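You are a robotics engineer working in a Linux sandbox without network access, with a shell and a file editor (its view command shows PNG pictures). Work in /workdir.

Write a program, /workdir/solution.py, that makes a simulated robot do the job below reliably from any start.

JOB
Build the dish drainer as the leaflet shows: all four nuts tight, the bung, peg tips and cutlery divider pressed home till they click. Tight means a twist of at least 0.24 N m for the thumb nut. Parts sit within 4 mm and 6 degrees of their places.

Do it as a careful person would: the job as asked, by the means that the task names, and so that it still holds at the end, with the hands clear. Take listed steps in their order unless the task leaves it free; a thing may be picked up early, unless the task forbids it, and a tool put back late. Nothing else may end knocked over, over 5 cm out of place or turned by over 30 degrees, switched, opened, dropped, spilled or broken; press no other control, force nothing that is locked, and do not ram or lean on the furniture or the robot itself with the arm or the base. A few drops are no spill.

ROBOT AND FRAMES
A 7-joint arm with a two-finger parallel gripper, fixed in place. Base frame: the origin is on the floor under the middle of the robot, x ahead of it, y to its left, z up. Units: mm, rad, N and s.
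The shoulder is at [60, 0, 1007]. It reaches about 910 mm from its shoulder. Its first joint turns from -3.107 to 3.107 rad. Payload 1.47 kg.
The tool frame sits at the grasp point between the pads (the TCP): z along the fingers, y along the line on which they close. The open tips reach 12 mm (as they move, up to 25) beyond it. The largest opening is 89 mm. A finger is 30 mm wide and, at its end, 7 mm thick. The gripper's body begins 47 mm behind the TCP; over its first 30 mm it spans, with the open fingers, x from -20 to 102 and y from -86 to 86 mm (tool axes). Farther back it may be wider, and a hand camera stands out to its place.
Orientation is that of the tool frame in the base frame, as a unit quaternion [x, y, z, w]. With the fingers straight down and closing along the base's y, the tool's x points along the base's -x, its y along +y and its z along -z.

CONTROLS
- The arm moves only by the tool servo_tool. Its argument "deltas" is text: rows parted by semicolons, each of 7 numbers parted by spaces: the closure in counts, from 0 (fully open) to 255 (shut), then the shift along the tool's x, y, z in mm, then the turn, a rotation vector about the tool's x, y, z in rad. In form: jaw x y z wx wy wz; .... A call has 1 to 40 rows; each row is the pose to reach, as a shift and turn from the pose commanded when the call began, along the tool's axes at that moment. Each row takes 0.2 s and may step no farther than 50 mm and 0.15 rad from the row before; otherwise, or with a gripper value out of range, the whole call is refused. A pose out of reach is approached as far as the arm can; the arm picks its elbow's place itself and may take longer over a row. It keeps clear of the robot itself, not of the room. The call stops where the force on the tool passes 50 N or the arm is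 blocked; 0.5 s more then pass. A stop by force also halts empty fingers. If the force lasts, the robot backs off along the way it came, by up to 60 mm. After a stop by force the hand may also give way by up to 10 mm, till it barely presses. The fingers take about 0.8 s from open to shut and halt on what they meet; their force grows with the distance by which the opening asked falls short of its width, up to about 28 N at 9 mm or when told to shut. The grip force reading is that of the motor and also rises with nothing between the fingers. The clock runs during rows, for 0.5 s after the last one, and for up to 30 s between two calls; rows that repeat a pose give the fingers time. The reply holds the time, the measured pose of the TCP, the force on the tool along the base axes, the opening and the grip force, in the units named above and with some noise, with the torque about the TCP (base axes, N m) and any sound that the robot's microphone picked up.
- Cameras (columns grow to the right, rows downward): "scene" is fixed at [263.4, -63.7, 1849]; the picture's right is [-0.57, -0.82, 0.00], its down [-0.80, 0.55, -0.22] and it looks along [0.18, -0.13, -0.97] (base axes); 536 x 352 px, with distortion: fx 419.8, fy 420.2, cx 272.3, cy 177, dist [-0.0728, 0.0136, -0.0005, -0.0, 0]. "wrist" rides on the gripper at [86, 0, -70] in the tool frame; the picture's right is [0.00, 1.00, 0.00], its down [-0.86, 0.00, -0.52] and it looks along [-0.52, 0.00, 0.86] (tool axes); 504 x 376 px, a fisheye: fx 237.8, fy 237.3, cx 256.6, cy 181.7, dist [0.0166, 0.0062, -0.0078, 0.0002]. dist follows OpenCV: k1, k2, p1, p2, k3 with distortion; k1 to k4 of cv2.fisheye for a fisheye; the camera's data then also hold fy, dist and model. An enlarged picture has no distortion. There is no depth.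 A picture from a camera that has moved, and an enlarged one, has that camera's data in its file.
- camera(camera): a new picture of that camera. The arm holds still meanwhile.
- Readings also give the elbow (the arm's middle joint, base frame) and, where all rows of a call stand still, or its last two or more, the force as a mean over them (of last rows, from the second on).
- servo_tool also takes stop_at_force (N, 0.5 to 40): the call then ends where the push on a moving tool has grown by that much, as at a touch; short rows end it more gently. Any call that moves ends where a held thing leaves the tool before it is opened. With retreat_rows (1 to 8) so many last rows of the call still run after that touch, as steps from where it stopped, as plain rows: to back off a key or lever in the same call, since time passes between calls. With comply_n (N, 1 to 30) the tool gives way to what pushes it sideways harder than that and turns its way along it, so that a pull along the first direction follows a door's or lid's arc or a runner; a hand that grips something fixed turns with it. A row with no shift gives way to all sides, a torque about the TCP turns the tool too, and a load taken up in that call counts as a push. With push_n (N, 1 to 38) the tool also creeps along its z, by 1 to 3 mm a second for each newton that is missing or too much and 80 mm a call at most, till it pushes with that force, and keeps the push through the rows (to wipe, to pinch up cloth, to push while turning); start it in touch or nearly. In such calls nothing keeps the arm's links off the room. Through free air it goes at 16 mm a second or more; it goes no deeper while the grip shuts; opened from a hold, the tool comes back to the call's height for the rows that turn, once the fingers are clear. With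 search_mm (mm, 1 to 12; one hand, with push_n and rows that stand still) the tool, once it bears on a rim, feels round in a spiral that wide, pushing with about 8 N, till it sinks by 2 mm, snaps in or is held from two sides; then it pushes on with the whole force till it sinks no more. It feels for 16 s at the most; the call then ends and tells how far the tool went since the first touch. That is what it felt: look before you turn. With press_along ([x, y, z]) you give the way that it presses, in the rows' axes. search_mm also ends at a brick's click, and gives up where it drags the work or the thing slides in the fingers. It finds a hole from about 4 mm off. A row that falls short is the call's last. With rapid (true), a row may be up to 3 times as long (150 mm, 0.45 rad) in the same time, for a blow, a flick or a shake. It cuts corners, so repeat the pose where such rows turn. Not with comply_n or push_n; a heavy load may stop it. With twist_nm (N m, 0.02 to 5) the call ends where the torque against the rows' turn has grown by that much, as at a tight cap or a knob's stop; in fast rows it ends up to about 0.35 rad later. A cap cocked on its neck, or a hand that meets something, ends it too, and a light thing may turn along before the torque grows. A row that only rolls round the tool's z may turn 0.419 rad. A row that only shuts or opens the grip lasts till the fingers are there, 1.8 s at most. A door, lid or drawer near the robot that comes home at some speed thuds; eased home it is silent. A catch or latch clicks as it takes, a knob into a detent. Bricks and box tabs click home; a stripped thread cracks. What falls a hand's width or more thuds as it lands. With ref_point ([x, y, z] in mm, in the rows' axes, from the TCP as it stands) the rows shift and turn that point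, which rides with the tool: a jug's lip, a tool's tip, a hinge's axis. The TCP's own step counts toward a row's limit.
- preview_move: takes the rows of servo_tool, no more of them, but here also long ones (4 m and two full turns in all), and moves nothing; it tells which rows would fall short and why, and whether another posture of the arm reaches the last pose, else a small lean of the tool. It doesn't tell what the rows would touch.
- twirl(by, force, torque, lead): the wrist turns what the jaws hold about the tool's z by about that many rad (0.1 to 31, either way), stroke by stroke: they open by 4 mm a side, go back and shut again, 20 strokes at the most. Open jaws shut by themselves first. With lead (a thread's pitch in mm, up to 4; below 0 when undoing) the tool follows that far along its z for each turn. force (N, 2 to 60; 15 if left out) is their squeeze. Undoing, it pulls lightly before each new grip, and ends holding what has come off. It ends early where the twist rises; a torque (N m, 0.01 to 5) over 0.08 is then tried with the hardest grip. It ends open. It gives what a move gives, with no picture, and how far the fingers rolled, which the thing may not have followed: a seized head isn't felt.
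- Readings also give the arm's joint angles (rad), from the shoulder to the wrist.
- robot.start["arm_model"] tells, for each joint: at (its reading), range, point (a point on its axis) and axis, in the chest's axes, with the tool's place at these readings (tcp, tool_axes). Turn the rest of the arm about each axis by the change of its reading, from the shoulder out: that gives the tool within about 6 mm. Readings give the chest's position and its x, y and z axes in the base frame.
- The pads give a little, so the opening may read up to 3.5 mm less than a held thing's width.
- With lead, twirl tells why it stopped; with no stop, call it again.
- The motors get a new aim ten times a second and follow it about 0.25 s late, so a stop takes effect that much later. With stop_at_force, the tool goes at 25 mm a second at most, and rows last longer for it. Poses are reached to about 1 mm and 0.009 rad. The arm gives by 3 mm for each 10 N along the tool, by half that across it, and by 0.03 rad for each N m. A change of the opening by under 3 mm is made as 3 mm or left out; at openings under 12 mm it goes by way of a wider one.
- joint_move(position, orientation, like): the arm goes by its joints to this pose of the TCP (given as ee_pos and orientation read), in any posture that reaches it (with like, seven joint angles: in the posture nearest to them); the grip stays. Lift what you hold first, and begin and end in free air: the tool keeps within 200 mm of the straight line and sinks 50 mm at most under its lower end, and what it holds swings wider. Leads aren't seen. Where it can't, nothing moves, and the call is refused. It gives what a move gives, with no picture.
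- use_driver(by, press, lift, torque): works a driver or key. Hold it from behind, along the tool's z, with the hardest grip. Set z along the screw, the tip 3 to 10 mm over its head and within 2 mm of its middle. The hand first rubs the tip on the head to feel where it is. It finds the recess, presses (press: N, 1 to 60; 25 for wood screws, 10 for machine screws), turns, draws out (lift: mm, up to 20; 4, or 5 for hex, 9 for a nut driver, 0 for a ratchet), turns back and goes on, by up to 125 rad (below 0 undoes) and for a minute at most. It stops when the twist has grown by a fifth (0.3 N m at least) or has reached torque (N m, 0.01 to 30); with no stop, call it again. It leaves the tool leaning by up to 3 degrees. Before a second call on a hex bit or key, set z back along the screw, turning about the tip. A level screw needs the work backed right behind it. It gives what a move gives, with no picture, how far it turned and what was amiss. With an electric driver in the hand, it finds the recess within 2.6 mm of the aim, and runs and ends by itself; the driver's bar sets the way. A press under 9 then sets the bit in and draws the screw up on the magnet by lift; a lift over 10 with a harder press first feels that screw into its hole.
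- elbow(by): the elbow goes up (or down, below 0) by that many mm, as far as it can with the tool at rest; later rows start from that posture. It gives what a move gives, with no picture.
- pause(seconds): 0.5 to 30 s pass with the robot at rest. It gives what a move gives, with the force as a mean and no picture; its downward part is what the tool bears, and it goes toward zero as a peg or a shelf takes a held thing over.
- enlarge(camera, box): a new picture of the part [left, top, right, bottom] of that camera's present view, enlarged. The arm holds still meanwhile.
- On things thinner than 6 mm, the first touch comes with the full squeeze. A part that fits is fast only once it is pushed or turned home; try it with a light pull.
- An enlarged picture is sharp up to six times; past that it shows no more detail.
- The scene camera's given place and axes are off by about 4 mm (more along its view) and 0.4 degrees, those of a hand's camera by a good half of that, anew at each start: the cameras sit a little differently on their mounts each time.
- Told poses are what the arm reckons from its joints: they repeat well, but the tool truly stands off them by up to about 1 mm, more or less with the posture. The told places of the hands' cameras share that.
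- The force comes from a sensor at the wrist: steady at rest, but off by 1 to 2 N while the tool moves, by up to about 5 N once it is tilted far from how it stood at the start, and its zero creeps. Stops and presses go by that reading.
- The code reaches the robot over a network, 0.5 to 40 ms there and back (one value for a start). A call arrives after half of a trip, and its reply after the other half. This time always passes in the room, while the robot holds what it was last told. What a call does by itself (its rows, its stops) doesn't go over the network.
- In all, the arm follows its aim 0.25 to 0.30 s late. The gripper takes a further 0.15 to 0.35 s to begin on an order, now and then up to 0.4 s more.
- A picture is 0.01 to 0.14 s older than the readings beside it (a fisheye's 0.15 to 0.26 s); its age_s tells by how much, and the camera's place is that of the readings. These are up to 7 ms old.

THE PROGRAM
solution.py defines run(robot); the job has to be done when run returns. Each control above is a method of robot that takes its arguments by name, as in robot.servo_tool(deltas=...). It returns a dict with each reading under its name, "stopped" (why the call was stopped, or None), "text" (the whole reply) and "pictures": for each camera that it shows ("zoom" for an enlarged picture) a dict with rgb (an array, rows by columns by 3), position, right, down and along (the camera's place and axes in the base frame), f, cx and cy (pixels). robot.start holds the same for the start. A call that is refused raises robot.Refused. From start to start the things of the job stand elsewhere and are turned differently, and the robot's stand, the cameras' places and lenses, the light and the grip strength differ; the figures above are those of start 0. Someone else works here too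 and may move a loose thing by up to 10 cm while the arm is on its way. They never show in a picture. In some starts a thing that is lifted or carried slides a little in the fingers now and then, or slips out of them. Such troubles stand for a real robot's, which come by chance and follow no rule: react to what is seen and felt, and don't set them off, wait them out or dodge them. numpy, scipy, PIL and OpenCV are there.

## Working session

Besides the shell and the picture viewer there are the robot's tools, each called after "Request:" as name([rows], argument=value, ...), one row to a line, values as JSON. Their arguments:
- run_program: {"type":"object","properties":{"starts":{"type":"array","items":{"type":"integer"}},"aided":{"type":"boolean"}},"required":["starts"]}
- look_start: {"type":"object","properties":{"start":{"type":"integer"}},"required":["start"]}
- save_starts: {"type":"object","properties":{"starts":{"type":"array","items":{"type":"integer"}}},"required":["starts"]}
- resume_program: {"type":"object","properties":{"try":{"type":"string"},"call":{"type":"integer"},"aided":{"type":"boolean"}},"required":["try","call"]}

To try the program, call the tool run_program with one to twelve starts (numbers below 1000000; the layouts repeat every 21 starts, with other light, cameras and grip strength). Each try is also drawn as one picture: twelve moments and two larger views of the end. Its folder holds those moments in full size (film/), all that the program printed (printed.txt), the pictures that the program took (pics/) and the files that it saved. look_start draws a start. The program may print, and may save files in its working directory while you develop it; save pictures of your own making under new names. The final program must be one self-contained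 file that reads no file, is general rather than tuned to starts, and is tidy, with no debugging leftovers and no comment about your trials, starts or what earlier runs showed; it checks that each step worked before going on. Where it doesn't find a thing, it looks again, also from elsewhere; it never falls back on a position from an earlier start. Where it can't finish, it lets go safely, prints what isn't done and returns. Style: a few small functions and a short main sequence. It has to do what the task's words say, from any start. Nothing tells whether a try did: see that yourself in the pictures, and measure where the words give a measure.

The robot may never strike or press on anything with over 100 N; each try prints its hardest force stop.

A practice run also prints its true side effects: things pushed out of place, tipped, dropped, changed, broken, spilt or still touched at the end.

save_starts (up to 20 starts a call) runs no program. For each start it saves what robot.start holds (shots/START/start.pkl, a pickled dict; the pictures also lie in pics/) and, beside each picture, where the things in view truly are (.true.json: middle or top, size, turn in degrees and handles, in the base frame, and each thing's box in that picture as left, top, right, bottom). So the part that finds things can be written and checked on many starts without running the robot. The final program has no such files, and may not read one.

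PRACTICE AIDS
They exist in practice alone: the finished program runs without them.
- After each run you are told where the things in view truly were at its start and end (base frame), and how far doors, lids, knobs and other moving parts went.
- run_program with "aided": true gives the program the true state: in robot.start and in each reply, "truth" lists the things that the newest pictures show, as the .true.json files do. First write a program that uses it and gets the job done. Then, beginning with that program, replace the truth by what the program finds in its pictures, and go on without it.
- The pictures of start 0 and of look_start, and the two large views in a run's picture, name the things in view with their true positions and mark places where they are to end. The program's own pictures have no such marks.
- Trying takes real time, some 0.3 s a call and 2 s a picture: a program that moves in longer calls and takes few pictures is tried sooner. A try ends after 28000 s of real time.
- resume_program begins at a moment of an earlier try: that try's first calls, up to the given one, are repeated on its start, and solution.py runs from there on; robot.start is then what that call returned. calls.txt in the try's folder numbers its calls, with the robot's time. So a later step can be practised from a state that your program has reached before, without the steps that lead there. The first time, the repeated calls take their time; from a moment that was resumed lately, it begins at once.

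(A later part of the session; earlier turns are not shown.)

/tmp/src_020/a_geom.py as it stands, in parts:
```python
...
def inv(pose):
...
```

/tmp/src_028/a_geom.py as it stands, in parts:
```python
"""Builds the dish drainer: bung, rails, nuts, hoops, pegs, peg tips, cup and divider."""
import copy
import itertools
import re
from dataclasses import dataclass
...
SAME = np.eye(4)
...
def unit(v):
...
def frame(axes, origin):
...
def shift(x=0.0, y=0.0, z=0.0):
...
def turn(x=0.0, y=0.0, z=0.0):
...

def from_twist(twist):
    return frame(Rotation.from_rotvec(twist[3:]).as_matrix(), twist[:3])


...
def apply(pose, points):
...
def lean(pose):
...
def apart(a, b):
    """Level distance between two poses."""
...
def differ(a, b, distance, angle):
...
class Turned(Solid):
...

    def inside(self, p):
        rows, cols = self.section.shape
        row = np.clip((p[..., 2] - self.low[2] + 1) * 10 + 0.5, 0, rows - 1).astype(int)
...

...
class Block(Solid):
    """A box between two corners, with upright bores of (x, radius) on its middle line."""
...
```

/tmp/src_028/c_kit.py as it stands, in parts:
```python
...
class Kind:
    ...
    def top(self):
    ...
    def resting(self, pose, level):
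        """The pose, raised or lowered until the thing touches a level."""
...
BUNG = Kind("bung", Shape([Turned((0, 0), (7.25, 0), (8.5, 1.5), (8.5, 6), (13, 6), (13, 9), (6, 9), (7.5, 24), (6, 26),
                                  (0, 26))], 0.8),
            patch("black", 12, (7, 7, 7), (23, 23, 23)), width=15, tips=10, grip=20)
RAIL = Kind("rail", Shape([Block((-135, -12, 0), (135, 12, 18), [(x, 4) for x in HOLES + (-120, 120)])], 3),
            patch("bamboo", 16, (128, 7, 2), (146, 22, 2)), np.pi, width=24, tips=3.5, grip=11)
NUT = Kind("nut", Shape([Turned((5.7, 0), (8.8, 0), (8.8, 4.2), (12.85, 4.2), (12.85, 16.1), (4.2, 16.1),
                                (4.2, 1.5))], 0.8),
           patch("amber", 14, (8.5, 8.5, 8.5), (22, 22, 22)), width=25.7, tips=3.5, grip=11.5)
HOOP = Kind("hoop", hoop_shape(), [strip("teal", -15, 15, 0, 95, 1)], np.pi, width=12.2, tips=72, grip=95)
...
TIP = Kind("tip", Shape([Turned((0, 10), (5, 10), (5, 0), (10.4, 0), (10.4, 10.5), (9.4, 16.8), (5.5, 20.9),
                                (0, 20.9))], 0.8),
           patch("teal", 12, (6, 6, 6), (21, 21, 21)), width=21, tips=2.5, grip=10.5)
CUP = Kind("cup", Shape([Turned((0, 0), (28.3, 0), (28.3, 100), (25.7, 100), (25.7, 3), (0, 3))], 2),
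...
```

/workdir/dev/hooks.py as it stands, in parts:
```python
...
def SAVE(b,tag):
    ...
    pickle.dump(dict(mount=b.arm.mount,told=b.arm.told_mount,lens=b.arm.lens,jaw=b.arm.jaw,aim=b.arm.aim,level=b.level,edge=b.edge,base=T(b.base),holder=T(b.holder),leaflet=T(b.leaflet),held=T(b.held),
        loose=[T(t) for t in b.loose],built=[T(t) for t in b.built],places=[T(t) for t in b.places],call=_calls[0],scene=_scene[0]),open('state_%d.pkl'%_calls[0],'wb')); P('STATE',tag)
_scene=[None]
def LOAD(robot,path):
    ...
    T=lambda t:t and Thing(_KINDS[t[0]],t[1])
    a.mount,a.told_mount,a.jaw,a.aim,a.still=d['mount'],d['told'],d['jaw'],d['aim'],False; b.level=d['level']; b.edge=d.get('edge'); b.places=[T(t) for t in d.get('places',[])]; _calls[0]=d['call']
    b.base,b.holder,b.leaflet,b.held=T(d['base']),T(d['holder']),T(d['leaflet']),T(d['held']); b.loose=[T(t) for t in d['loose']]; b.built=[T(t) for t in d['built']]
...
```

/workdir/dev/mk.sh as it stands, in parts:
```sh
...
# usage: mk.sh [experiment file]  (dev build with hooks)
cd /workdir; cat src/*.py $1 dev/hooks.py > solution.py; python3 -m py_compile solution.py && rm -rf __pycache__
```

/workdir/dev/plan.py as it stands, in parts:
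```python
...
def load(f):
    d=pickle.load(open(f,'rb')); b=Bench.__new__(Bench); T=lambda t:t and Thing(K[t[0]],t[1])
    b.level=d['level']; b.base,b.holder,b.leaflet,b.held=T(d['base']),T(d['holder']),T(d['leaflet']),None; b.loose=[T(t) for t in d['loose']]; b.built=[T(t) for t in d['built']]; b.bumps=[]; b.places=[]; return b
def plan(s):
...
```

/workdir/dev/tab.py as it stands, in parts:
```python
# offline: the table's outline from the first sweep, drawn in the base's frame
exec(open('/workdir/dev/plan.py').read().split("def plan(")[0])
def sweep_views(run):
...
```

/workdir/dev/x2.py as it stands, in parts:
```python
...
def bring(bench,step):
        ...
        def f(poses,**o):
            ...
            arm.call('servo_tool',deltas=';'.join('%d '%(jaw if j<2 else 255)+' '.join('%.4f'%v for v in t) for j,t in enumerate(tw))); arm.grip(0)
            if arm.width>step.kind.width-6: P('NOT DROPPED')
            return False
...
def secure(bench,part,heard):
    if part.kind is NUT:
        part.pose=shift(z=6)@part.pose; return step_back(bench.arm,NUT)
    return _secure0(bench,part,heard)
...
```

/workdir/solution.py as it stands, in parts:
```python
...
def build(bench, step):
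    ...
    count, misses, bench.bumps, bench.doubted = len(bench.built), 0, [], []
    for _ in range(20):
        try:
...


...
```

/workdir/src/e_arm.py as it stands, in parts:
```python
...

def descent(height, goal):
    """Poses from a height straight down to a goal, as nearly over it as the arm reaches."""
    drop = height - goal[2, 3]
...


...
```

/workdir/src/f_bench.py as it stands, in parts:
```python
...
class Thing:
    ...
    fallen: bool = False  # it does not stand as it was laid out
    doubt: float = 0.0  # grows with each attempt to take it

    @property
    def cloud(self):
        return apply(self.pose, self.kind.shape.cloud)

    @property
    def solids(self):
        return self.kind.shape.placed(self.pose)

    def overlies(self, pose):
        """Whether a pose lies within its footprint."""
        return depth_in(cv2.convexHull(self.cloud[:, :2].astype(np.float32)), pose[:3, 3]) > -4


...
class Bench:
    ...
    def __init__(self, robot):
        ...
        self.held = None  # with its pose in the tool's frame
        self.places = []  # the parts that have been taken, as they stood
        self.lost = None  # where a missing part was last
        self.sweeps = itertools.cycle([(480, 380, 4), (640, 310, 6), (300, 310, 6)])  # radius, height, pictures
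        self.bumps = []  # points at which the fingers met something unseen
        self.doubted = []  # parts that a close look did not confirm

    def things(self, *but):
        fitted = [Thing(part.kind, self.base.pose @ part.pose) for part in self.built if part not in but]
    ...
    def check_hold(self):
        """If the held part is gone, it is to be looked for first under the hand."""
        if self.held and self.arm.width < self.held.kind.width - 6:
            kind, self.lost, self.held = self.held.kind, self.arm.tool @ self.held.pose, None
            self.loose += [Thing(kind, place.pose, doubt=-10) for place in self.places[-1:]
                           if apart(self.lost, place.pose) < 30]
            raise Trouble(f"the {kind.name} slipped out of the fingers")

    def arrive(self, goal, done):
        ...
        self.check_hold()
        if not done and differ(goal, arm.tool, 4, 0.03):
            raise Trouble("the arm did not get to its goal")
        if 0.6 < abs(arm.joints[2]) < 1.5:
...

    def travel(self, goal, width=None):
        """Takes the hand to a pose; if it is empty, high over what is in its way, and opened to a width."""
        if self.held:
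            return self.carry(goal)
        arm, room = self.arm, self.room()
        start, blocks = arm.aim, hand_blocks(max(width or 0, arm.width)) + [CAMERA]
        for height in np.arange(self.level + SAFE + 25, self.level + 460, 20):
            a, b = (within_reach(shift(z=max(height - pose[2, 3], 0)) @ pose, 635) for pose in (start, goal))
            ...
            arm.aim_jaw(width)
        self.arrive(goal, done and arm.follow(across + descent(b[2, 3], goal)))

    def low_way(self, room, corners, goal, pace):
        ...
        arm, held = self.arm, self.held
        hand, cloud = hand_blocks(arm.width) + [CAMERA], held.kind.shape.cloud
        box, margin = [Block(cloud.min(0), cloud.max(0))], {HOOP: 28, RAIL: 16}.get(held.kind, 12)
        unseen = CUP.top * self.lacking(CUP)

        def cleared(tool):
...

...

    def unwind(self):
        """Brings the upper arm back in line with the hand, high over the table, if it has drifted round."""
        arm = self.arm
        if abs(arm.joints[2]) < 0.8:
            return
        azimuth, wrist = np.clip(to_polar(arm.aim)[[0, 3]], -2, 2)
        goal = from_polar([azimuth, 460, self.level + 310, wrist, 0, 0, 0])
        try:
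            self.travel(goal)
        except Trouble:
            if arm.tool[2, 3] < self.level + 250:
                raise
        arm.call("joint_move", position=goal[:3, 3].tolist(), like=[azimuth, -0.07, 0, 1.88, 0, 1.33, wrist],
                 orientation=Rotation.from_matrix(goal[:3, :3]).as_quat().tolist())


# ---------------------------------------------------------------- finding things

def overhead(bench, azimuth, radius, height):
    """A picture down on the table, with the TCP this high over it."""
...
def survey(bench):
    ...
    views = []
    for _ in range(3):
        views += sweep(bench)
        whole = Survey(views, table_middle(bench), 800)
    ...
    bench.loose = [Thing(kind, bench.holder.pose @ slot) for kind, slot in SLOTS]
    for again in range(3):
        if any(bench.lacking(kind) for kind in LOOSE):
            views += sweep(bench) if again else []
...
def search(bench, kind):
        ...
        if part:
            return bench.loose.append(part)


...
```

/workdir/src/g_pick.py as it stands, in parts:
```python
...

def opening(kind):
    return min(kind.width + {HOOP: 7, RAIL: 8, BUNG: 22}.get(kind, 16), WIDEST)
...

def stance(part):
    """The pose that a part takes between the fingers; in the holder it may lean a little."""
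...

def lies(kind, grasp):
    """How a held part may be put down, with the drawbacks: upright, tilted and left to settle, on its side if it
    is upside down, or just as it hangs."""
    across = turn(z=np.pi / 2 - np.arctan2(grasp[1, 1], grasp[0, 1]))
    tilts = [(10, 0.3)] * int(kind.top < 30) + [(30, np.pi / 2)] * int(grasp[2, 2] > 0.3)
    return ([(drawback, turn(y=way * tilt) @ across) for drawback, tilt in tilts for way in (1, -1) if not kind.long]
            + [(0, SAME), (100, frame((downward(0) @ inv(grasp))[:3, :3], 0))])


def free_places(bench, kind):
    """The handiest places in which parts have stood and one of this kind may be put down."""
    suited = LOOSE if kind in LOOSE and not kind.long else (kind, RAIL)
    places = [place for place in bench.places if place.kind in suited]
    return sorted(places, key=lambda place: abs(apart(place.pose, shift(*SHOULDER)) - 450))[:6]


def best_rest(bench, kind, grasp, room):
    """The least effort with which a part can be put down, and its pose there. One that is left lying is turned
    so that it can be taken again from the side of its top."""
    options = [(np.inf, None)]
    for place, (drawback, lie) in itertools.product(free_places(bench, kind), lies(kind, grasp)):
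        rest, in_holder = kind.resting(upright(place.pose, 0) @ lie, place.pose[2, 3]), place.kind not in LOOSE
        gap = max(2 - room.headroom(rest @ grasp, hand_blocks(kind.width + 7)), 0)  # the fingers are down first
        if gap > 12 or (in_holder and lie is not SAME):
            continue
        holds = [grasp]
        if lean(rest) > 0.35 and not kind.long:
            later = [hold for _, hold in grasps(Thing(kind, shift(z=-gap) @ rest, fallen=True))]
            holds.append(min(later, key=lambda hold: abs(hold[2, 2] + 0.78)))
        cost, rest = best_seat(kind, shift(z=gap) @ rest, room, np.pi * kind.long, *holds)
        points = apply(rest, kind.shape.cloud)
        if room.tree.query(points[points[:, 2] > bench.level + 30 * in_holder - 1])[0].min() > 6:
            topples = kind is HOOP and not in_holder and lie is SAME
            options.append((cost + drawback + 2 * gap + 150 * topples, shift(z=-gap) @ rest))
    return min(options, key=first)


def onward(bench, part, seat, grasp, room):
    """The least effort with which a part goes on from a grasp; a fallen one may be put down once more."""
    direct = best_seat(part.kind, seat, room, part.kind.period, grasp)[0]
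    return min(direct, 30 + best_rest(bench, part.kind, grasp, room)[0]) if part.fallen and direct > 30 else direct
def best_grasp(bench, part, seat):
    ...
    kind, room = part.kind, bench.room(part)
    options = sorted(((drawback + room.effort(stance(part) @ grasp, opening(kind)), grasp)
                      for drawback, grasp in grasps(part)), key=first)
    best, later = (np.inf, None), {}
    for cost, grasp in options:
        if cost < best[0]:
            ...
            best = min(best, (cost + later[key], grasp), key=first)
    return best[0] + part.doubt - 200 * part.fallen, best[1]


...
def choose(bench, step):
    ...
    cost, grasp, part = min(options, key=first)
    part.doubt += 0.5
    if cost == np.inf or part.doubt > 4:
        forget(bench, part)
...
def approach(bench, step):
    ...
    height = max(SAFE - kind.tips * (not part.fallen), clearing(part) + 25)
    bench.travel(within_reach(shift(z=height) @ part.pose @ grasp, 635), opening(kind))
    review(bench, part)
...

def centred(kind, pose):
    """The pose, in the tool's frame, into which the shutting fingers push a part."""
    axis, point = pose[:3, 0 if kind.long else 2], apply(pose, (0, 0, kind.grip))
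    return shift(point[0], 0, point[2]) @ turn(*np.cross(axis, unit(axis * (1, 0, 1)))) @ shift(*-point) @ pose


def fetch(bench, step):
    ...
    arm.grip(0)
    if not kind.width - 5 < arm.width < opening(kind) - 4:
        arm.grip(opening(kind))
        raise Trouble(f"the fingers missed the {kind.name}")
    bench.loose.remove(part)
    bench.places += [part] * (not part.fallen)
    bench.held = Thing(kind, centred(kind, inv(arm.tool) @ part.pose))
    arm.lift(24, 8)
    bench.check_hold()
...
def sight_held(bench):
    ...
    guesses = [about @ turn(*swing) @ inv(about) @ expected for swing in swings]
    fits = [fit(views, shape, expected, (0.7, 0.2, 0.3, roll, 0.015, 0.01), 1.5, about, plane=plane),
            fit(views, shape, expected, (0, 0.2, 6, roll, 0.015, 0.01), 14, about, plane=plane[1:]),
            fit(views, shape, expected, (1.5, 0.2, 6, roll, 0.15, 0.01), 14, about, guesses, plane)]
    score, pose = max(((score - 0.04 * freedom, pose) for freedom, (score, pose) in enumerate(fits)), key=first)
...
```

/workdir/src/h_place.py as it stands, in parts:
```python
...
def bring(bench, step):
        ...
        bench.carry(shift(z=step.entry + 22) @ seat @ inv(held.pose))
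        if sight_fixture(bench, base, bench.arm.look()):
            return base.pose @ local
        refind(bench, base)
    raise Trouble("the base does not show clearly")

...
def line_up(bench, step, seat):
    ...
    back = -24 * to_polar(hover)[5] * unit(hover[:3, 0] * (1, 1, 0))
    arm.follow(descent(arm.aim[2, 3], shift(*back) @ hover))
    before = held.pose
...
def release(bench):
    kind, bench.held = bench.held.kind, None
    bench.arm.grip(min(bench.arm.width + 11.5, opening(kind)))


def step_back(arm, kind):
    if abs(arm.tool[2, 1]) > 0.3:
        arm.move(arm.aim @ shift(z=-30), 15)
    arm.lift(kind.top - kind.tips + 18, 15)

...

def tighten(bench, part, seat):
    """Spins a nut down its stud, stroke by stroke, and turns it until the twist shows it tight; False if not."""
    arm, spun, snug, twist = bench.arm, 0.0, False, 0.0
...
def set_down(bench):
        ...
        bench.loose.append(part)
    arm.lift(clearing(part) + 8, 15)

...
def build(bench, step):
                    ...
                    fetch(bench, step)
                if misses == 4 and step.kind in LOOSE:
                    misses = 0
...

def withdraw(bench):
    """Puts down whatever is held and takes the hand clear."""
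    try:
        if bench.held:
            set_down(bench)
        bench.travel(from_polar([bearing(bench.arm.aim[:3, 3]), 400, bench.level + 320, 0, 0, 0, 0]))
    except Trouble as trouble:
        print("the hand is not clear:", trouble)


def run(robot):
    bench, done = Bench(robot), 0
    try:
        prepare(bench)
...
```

```bash
cd /workdir && cp -r src /tmp/src_030 && cat > /tmp/e.py <<'EOF'
exec(open('dev/ed.py').read())
edit('src/a_geom.py',
('''def from_twist(twist):''','''def onto(a, b):
    """The least turn that brings one direction onto another."""
    return turn(*unit(np.cross(a, b)) * np.arccos(np.clip(unit(a) @ unit(b), -1, 1)))


def from_twist(twist):'''),
('''import copy
import itertools''','''import copy
import functools
import itertools'''))
edit('src/c_kit.py',
('''    @property
    def middle(self):''','''    @property
    def thinnest(self):
        return min(self.width, self.top)

    @property
    def middle(self):'''))
edit('src/f_bench.py',
('''    doubt: float = 0.0  # grows with each attempt to take it
''','''    cramped: bool = False  # it has to be taken out of a tight spot and put down again
    doubt: float = 0.0  # grows with each attempt to take it
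'''),
('''    def overlies(self, pose):
        """Whether a pose lies within its footprint."""
        return depth_in(cv2.convexHull(self.cloud[:, :2].astype(np.float32)), pose[:3, 3]) > -4
''','''    @property
    def footprint(self):
        return cv2.convexHull(self.cloud[:, :2].astype(np.float32))

    def overlies(self, pose):
        return depth_in(self.footprint, pose[:3, 3]) > -4
'''),
('''        self.places = []  # the parts that have been taken, as they stood
''','''        self.taken = None  # the part last taken, as it stood
'''),
('''        self.doubted = []  # parts that a close look did not confirm
''','''        self.doubted = []  # parts that a close look did not confirm
        self.stuck = False  # a long move has fallen short
'''),
('''self.held.kind.width - 6:
            kind, self.lost, self.held = self.held.kind, self.arm.tool @ self.held.pose, None
            self.loose += [Thing(kind, place.pose, doubt=-10) for place in self.places[-1:]
                           if apart(self.lost, place.pose) < 30]
''','''self.held.kind.thinnest - 6:
            kind, self.lost, self.held = self.held.kind, self.arm.tool @ self.held.pose, None
            if not self.taken.fallen and apart(self.lost, self.taken.pose) < 30:
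                self.loose.append(Thing(kind, self.taken.pose, doubt=-10))
'''),
('''        if not done and differ(goal, arm.tool, 4, 0.03):
            raise Trouble''','''        self.stuck = not done and differ(goal, arm.tool, 4, 0.03)
        if self.stuck:
            raise Trouble'''),
('''        """Takes the hand to a pose; if it is empty, high over what is in its way, and opened to a width."""
        if self.held:
            return self.carry(goal)
        arm, room = self.arm, self.room()
        start, blocks = arm.aim, hand_blocks(max(width or 0, arm.width)) + [CAMERA]
''','''        """Takes the hand to a pose, high over what is in its way; an empty one opens to a width meanwhile."""
        arm, room = self.arm, self.room()
        start, blocks = arm.aim, hand_blocks(max(width or 0, arm.width)) + [CAMERA]
        if self.held:
            width, blocks = None, blocks + [Block.round(self.held.cloud)]
'''),
('''        hand, cloud = hand_blocks(arm.width) + [CAMERA], held.kind.shape.cloud
        box, margin = [Block(cloud.min(0), cloud.max(0))], {HOOP: 28, RAIL: 16}.get(held.kind, 12)
        unseen = CUP.top * self.lacking(CUP)
''','''        hand, box = hand_blocks(arm.width) + [CAMERA], [Block.round(held.kind.shape.cloud)]
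        margin, unseen = {HOOP: 28, RAIL: 16}.get(held.kind, 12), CUP.top * self.lacking(CUP)
'''))
between('src/f_bench.py','    def unwind(self):','\n\n# ---------------------------------------------------------------- finding','''    def unwind(self):
        """Brings the arm back to its usual posture, high over the table, if its joints have drifted round."""
        arm = self.arm
        if abs(arm.joints[2]) < 0.8 and abs(arm.joints[4]) < 2 and not self.stuck:
            return
        azimuth, wrist = np.clip(to_polar(arm.aim)[[0, 3]], -2, 2)
        goal = from_polar([azimuth, 460, self.level + 310, wrist, 0, 0, 0])
        if self.stuck:
            arm.follow(plumb(arm.aim[2, 3], within_reach(shift(z=goal[2, 3] - arm.aim[2, 3]) @ arm.aim)))
        try:
            self.travel(goal)
        except Trouble:
            if arm.tool[2, 3] < self.level + 230:
                raise
        self.stuck = False
        arm.call("joint_move", position=goal[:3, 3].tolist(), like=[azimuth, -0.07, 0, 1.88, 0, 1.33, wrist],
                 orientation=Rotation.from_matrix(goal[:3, :3]).as_quat().tolist())
''')
edit('src/a_geom.py',('''    def inside(self, p):
        return ((p > self.low + 0.2)''','''    @classmethod
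    def round(cls, points):
        return cls(points.min(0), points.max(0))

    def inside(self, p):
        return ((p > self.low + 0.2)'''))
edit('src/e_arm.py',('''def descent(height, goal):
    """Poses from a height straight down to a goal, as nearly over it as the arm reaches."""''','''def plumb(height, goal):
    """Poses from a height straight down or up to a goal, as nearly in line with it as the arm reaches."""'''))
edit('src/f_bench.py',('across + descent(','across + plumb('))
edit('src/h_place.py',('arm.follow(descent(','arm.follow(plumb('))

between('src/g_pick.py','def opening(kind):','def stance(part):','''def opening(part):
    kind = part.kind
    if part.cramped:
        return np.ptp(kind.shape.cloud[:, 1]) + 6
    return kind.width + {HOOP: 7, RAIL: 8, BUNG: 22}.get(kind, 16)


def pinch(kind, yaw, pitch, roll=0.0, aside=None):
    """The tool's pose for a grip over the origin, with the lowest corner of the fingers at its height."""
    if aside is None:
        aside = 0 if kind.long else np.clip(25 * pitch, -8, 8)
    height = (15 - abs(aside)) * abs(np.sin(pitch)) + 7 * np.cos(pitch) + (kind.width / 2 + 7) * abs(roll)
    return shift(z=height) @ downward(yaw, pitch, roll) @ shift(aside, 0, 7 - tips_beyond(kind.width))


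def yaws_along(part, stride):
    """Headings of the hand at every so many steps from a lying part's axis; all of them if it is on end."""
    axis = part.pose[:3, 0 if part.kind.long else 2]
    return np.arctan2(axis[1], axis[0]) + YAWS[::1 if abs(axis[2]) > 0.97 else stride]


def grasps(part):
    """The tool poses, in the frame of a part's stance, at which it can be gripped, each with its drawback."""
    kind = part.kind
    rolls = (0, -0.12, 0.12, -0.24, 0.24) if kind is HOOP else (0,)
    spots = [((x / 22) ** 2, shift(x)) for x in (range(-108, 109, 36) if kind is RAIL else (0,))]
    if part.fallen:
        heights, (x, y, z) = part.cloud[:, 2], apply(part.pose, (0, 0, kind.grip))
        tips = max(heights.min() + 1.5, z - 9, min(heights.max() - 45, z))
        over = inv(part.pose) @ shift(x, y, z - 7.5 * abs(part.pose[2, 2]) if kind is RAIL else tips)
        yaws, rolls = yaws_along(part, 12), rolls[:3]
    else:
        over, yaws = shift(z=kind.tips), YAWS[::12 if kind.long else 1]
        spots += [(2, shift(z=12))] * (kind is HOOP)
    return [(drawback, spot @ over @ pinch(kind, yaw, pitch, roll)) for drawback, spot in spots
            for yaw in yaws for pitch in PITCHES for roll in rolls]


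def tight_grasps(part):
    """Shallow grips and those with the corners of the fingers, on a small part also from end to end."""
    kind = part.kind
    middle = inv(part.pose) @ shift(*(part.pose @ kind.middle)[:3, 3])
    return [(abs(aside) / 4 + 12 / depth, middle @ shift(z=-depth) @ pinch(kind, yaw, pitch, aside=aside))
            for yaw in yaws_along(part, 6 if kind.size < 20 else 12) for depth in (6.5, 3.5, 1)
            for pitch, aside in itertools.product(PITCHES, (-12, 0, 12)) if pitch * aside >= 0]


''')
between('src/g_pick.py','def lies(kind, grasp):','def onward(','''def lies(kind, grasp):
    """How a held part may be put down, with the drawbacks: upright, tilted and left to settle, on its side if it
    is upside down, or just as it hangs."""
    plain = [(0, SAME), (100, frame((downward(0) @ inv(grasp))[:3, :3], 0))]
    if kind.long:
        return plain + [(30, turn(x=roll)) for roll in (0.73, -0.73) if kind is RAIL]
    across = turn(z=np.pi / 2 - np.arctan2(grasp[1, 1], grasp[0, 1]))
    tilts = [(10, 0.3)] * int(kind.top < 30) + [(30, np.pi / 2)] * int(grasp[2, 2] > 0.3)
    return plain + [(drawback, turn(y=way * tilt) @ across) for drawback, tilt in tilts for way in (1, -1)]


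@functools.lru_cache(1)
def free_places(bench, kind, room):
    """Where a part may be put down: in the holder, or on the most open table at some distances from the robot."""
    footprints = [thing.footprint for thing in bench.things()]
    line = np.outer(np.linspace(-1, 1, 7) if kind.long else [0], (kind.size, 0, 0))

    def openness(place):
        gaps = [min(depth_in(bench.edge, point) - 50, *(-depth_in(other, point) for other in footprints))
                for point in apply(place, line)]
        return min(*gaps, 110) - 0.03 * apart(place, bench.arm.aim)

    rays = [shift(*SHOULDER[:2], room.level) @ turn(z=azimuth) for azimuth in np.arange(-1.6, 1.6, 0.06)]
    places = [max((ray @ shift(radius) @ turn(z=yaw) for ray in rays), key=openness)
              for radius in (330, 400, 470, 540, 610) for yaw in (0, np.pi / 2)[:1 + kind.long]]
    return ([(0, bench.holder.pose @ slot) for suited, slot in SLOTS if suited is kind]
            + [((110 - openness(place)) / 8, place) for place in places if openness(place) > 0])


def best_rest(bench, kind, grasp, room):
    """The least effort with which a part can be put down, and its pose there. One that is left lying is turned
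    so that it can be taken again from the side of its top."""
    options = [(np.inf, None)]
    for (crowding, place), (drawback, lie) in itertools.product(free_places(bench, kind, room), lies(kind, grasp)):
        rest, in_holder = kind.resting(place @ lie, place[2, 3]), place[2, 3] > bench.level + 2
        gap = max(2 - room.headroom(rest @ grasp, hand_blocks(kind.width + 7)), 0)  # the fingers are down first
        if gap > 12 or (in_holder and lie is not SAME):
            continue
        holds = [grasp]
        if lean(rest) > 0.35 and not kind.long:
            later = [hold for _, hold in grasps(Thing(kind, shift(z=-gap) @ rest, fallen=True))]
            holds.append(min(later, key=lambda hold: abs(hold[2, 2] + 0.78)))
        cost, rest = best_seat(kind, shift(z=gap) @ rest, room, np.pi * kind.long, *holds)
        points = apply(rest, kind.shape.cloud)
        if room.tree.query(points[points[:, 2] > bench.level + 30 * in_holder - 1])[0].min() > 6:
            topples = kind is HOOP and not in_holder and lie is SAME
            options.append((cost + crowding + drawback + 2 * gap + 150 * topples, shift(z=-gap) @ rest))
    return min(options, key=first)


''')
edit('src/g_pick.py',
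('''    options = sorted(((drawback + room.effort(stance(part) @ grasp, opening(kind)), grasp)
                      for drawback, grasp in grasps(part)), key=first)
    best, later = (np.inf, None), {}
''','''    options = sorted(((drawback + room.effort(stance(part) @ grasp, opening(part)), grasp)
                      for drawback, grasp in (tight_grasps if part.cramped else grasps)(part)), key=first)
    best, later = options[0] if part.cramped else (np.inf, None), {}
'''),
('''    return best[0] + part.doubt - 200 * part.fallen, best[1]
''','''    if best[0] == np.inf and part.fallen and not part.cramped:
        part.cramped = True
        return best_grasp(bench, part, seat)
    return best[0] + part.doubt - 200 * part.fallen, best[1]
'''),
('''    part.doubt += 0.5
    if cost == np.inf or''','''    if cost == np.inf and not part.fallen:
        part.fallen = True
        return choose(bench, step)
    part.doubt += 0.5
    if cost == np.inf or'''),
('part.pose @ grasp, 635), opening(kind))','part.pose @ grasp, 635), opening(part))'),
('stance(part) @ grasp, opening(kind))\n    if not sight','stance(part) @ grasp, opening(part))\n    if not sight'),
('''def centred(kind, pose):
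    """The pose, in the tool's frame, into which the shutting fingers push a part."""
    axis, point = pose[:3, 0 if kind.long else 2], apply(pose, (0, 0, kind.grip))
    return shift(point[0], 0, point[2]) @ turn(*np.cross(axis, unit(axis * (1, 0, 1)))) @ shift(*-point) @ pose
''','''def centred(kind, pose, width):
    """The pose, in the tool's frame, into which the fingers push a part as they shut to a width."""
    axis, point = pose[:3, 0 if kind.long else 2], apply(pose, (0, 0, kind.grip))
    goal = axis * (1, 0, 1)
    if kind is RAIL or abs(axis[1]) > 0.7:  # it is taken by two flat faces
        axis, point = pose[:3, 1 if kind is RAIL and width > 21 else 2], (pose @ kind.middle)[:3, 3]
        goal = np.array([0, np.copysign(1, axis[1]), 0])
    return shift(point[0], 0, point[2]) @ onto(axis, goal) @ shift(*-point) @ pose
'''),
('''    if not kind.width - 5 < arm.width < opening(kind) - 4:
        arm.grip(opening(kind))
        raise Trouble(f"the fingers missed the {kind.name}")
    bench.loose.remove(part)
    bench.places += [part] * (not part.fallen)
    bench.held = Thing(kind, centred(kind, inv(arm.tool) @ part.pose))
''','''    if not kind.thinnest - 5 < arm.width < opening(part) - 4:
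        arm.grip(opening(part))
        raise Trouble(f"the fingers missed the {kind.name}")
    pose = centred(kind, inv(arm.tool) @ part.pose, arm.width)
    if not part.fallen and lean(arm.tool @ pose) > 1:
        part.pose, part.fallen = kind.resting(arm.tool @ pose, bench.level), True
        arm.grip(opening(part))
        raise Trouble(f"the {kind.name} lies on its side")
    bench.loose.remove(part)
    bench.taken, bench.held = part, Thing(kind, pose, cramped=part.cramped)
'''),
('''    fits = [fit(views, shape, expected, (0.7''','''    slip = 25 if kind is CUP else 14
    fits = [fit(views, shape, expected, (0.7'''),
('0.01), 14, about, plane=plane[1:]),','0.01), slip, about, plane=plane[1:]),'),
('0.01), 14, about, guesses, plane)]','0.01), slip, about, guesses, plane)]'))
edit('src/h_place.py',
('''    for _ in range(3):
        cost, seat = best_seat''','''    for again in range(3):
        cost, seat = best_seat'''),
('''        if sight_fixture(bench, base, bench.arm.look()):
            return base.pose @ local
        refind(bench, base)
''','''        if sight_fixture(bench, base, bench.arm.look()) or (again and step.host):
            return base.pose @ local
        sight_held(bench)
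        refind(bench, base)
'''),
('''    kind, bench.held = bench.held.kind, None
    bench.arm.grip(min(bench.arm.width + 11.5, opening(kind)))
''','''    part, bench.held = bench.held, None
    bench.arm.grip(min(bench.arm.width + 11.5, opening(part)))
'''),
('def step_back(arm, kind):','def step_back(arm, part):'),
('arm.lift(kind.top - kind.tips + 18, 15)','arm.lift(clearing(part) + 8, 15)'),
('''tighten(bench, part, seat)
    step_back(arm, kind)''','''tighten(bench, part, seat)
    step_back(arm, part)'''),
('            step_back(arm, kind)','            step_back(arm, part)'),
('''        bench.loose.append(part)
    arm.lift(clearing(part) + 8, 15)''','''        bench.loose.append(part)
    step_back(arm, part)'''),
('if misses == 4 and step.kind in LOOSE:','if bench.held.cramped or (misses == 4 and step.kind in LOOSE):'))
edit('dev/hooks.py',("places=[T(t) for t in b.places],",""),(" b.places=[T(t) for t in d.get('places',[])];",""))
edit('dev/x2.py',("step_back(bench.arm,NUT)","step_back(bench.arm,part)"),("step.kind.width-6","step.kind.thinnest-6"))
EOF
python3 /tmp/e.py && dev/mk.sh && awk 'length>120' src/*.py; grep -n "places\|opening(kind)" src/*.py; cat dev/base.py
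```

```text
src/b_view.py:161:            places = apply(pose, points)
src/b_view.py:162:            gain = np.stack([((view.project(places + 0.1 * axis) - pixels) * normals).sum(1) * 10
src/b_view.py:164:            rows.append(np.c_[gain, np.cross(apply(inv(about), places) - twist[:3], gain)])
src/f_bench.py:187:            places = np.array([(tool @ self.held.pose)[:3, 3] for tool in self.low_way(room, corners, goal, 45)])
src/f_bench.py:189:                       for place in (places[1:] + places[:-1]) / 2]
src/f_bench.py:190:            return np.linalg.norm(np.diff(places, axis=0), axis=1) @ hazards
src/f_bench.py:236:    """Pictures of the whole table, from other places each time."""
src/f_bench.py:248:    """Brings the parts on the table up to date with some views; gives those that were not in their places."""
src/g_pick.py:77:def free_places(bench, kind, room):
src/g_pick.py:88:    places = [max((ray @ shift(radius) @ turn(z=yaw) for ray in rays), key=openness)
src/g_pick.py:91:            + [((110 - openness(place)) / 8, place) for place in places if openness(place) > 0])
src/g_pick.py:98:    for (crowding, place), (drawback, lie) in itertools.product(free_places(bench, kind, room), lies(kind, grasp)):
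import pickle,sys,glob,json,time
for _f in sorted(glob.glob('/workdir/src/*.py')): exec(compile(open(_f).read(),_f,'exec'))
sys.path.insert(0,'/workdir/dev')
from ltile import tile,getpic
np.set_printoptions(precision=2,suppress=True,linewidth=170)
def overlay(view,items,sc=1,gam=0.7,text=''):
    im=(255*(view.rgb[:,:,::-1]/255.)**gam).astype(np.uint8)
    im=cv2.resize(im,None,fx=sc,fy=sc,interpolation=cv2.INTER_CUBIC)
    for k,(sh,po) in enumerate(items):
        p,w,_=seen_outline(view,sh,po)
        for u in (view.project(apply(po,p))+.5)*sc-.5:
            cv2.circle(im,(int(u[0]*16),int(u[1]*16)),8,[(0,0,255),(0,255,255),(255,0,255),(0,255,0)][k%4],-1,cv2.LINE_AA,4)
    cv2.putText(im,text,(3,14),0,0.45,(0,255,255),1)
    return im
def loadfit(path,dc=0):
    vs,name,expected,pose,last=pickle.load(open(path,'rb')); tool=frame(Rotation.from_quat(last['orientation']).as_matrix(),last['ee_pos']); out=[]
    for d in vs:
        v=View(dict(rgb=d['rgb'],f=1,cx=0,cy=0),d['pose'],[(b,tool) for b in hand_blocks(last['grip_width'])]); v.focal,v.centre,v.lens=d['focal'],d['centre']+(dc if d['lens'] is not None else 0),d['lens']; out.append(v)
    return out,globals().get(name),expected,pose,tool
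def residuals(v,shape,pose,span=3):
    o=[]
    for k,so in enumerate(shape.solids):
        sub=Shape([so],shape.step); p,w,_=seen_outline(v.behind(shape.placed(pose)),sub,pose)
        if len(p)<10: continue
        q=refine([v.behind(shape.placed(pose))],sub,pose,pose,np.array([3,3,0,0,0,0]),pose) ; o.append((k,len(p),(inv(pose)@q)[:2,3].round(1).tolist()))
    return o
```

```bash
cd /workdir && cat > /tmp/e.py <<'EOF'
exec(open('dev/ed.py').read())
edit('src/f_bench.py',
('''        if self.stuck:
            arm.follow(plumb(arm.aim[2, 3], within_reach(shift(z=goal[2, 3] - arm.aim[2, 3]) @ arm.aim)))
''','''        if self.stuck and arm.aim[2, 3] < goal[2, 3]:
            arm.follow(plumb(arm.aim[2, 3], within_reach(shift(z=goal[2, 3] - arm.aim[2, 3]) @ arm.aim)))
'''))
between('src/h_place.py','def withdraw(bench):','def run(robot):','''def withdraw(bench):
    """Puts down whatever is held and takes the hand clear."""
    for _ in range(3):
        try:
            bench.unwind()
            if bench.held:
                set_down(bench)
            return bench.travel(from_polar([bearing(bench.arm.aim[:3, 3]), 400, bench.level + 320, 0, 0, 0, 0]))
        except Trouble as trouble:
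            print("the hand is not clear:", trouble)


''')
edit('dev/plan.py',("b.places=[]; return b","b.edge=d.get('edge'); b.arm=type('A',(),dict(aim=d['aim']))(); return b"))
EOF
python3 /tmp/e.py; cat > dev/hem.py <<'EOF'
exec(open('/workdir/dev/plan.py').read().split("if __name__")[0])
def test(s):
    f=sorted(glob.glob(f'/workdir/runs/{s}/state_*.pkl'),key=lambda n:int(n.split('_')[-1][:-4]))[0]; o=[]
    r=np.random.default_rng(int(s.split('start')[1]))
    for name,kind,nb,xy,lev,yaw in [('tip out',TIP,15,(r.uniform(-100,100),126),0,0),('tip out2',TIP,15,(166,r.uniform(-80,80)),0,1.57),('tip in',TIP,15,(r.uniform(-100,100),-100.5),13,0),('tip ring',TIP,15,(106+17,75),13,1.57),('bung out',BUNG,0,(r.uniform(-100,100),-128.5),0,0),('nut in',NUT,3,(-138,60),13,1.57),('railside',RAIL,1,None,0,0),('rail in',RAIL,1,(0,-99),13,0)]:
        b=load(f); b.built=[Thing(p.kind,p.seat) for p in PLAN[:nb]]
        for p in PLAN[:nb+1]: gone=next(t for t in b.loose if t.kind is p.kind); b.loose.remove(gone)
        if xy is None: pose=kind.resting(gone.pose@turn(x=np.pi/2),b.level)
        else: pose=kind.resting(b.base.pose@shift(*xy)@turn(z=yaw)@(SAME if kind is RAIL else turn(y=np.pi/2))@inv(kind.middle),b.level+lev)
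        part=Thing(kind,pose,fallen=True); b.loose.append(part); b.arm.aim=pose
        t=time.process_time(); cost,g=best_grasp(b,part,b.base.pose@PLAN[nb].seat); t=time.process_time()-t
        if cost==np.inf: o.append(name+' INF'); continue
        b.loose.remove(part); c,rest=best_rest(b,kind,g,b.room())
        o.append('%s %.0f%s %.0fs rest %.0f %s'%(name,cost+200,' C'*part.cramped,t,c,'' if rest is None else 'l%.0f'%np.degrees(lean(rest))))
    return s+': '+'; '.join(o)
if __name__=='__main__':
    from multiprocessing import Pool
    for l in Pool(2).imap(test,sys.argv[1:]): print(l,flush=True)
EOF
cd dev && time python3 hem.py 030_start{1,2,3,4,6,8,10,11} && time python3 plan.py 030_start{1,2,3,4}
```

```text
030_start1: tip out 8 C 1s rest 111 l90; tip out2 7 C 1s rest 111 l90; tip in 9 C 1s rest 110 l90; tip ring 15 3s rest 35 l17; bung out 17 11s rest 12 l0; nut in 8 C 0s rest 111 l90; railside 91 3s rest 53 l42; rail in 8 0s rest 16 l0
030_start2: tip out 13 C 1s rest 110 l90; tip out2 76 5s rest 42 l17; tip in 9 C 1s rest 110 l90; tip ring 145 1s rest 111 l90; bung out 17 9s rest 9 l0; nut in 9 C 0s rest 110 l90; railside 80 4s rest 48 l42; rail in 8 0s rest 12 l0
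030_start3: tip out INF; tip out2 78 1s rest 41 l17; tip in 9 C 1s rest 113 l90; tip ring 148 1s rest 114 l90; bung out 56 8s rest 16 l0; nut in 10 C 0s rest 112 l90; railside 110 1s rest 71 l42; rail in 8 0s rest 115 l17
030_start4: tip out 12 C 1s rest 110 l90; tip out2 7 C 1s rest 111 l90; tip in INF; tip ring 18 3s rest 35 l17; bung out 17 11s rest 13 l0; nut in 9 C 1s rest 110 l90; railside 86 2s rest 53 l42; rail in 8 0s rest 14 l0
030_start6: tip out 13 C 1s rest 110 l90; tip out2 7 C 1s rest 111 l90; tip in 9 C 1s rest 110 l90; tip ring 144 1s rest 110 l81; bung out 17 10s rest 9 l0; nut in 9 C 0s rest 110 l90; railside 87 3s rest 47 l42; rail in 8 0s rest 9 l0
030_start8: tip out 14 C 1s rest 110 l90; tip out2 7 C 1s rest 111 l90; tip in 18 C 1s rest 110 l90; tip ring 15 5s rest 33 l17; bung out 54 9s rest 16 l17; nut in 9 C 1s rest 110 l90; railside 82 3s rest 43 l42; rail in 8 0s rest 5 l0
030_start10: tip out 12 C 1s rest 110 l90; tip out2 15 4s rest 33 l17; tip in 9 C 1s rest 110 l90; tip ring 15 5s rest 33 l17; bung out 18 9s rest 6 l0; nut in 9 C 0s rest 110 l90; railside 85 2s rest 49 l42; rail in 8 0s rest 11 l0
030_start11: tip out 7 C 1s rest 111 l90; tip out2 7 C 1s rest 112 l90; tip in 9 C 1s rest 111 l90; tip ring 15 3s rest 36 l17; bung out 17 8s rest 6 l0; nut in 9 C 0s rest 110 l90; railside 84 4s rest 46 l42; rail in 8 0s rest 9 l0
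030_start1: peg 5 p0.15; cup 5 p0.15
030_start2: hoop 6 p-0.15 r0.12; peg 6 p0.15; peg 8 p0.30; tip 7 p0.30; tip 10 p0.45
030_start3: hoop 6 p-0.15 r0.12; peg 6 p0.15; peg 7 p0.30; peg 8 p0.45; tip 6 p0.15; tip 6 p0.15; tip 11 p0.60; cup 6 p0.15; divider 6 p0.15
030_start4: rail 6 p0.15; peg 5 p0.15
real	1m32.711s
user	2m56.510s
sys	0m0.191s

real	1m11.900s
user	2m5.774s
sys	0m0.077s
```

```bash
cd /workdir && dev/mk.sh dev/x2.py && sed -i 's/range(20)/range(14)/' solution.py && grep -c "range(14)" solution.py && awk 'length>120' src/*.py
```

```text
1
```

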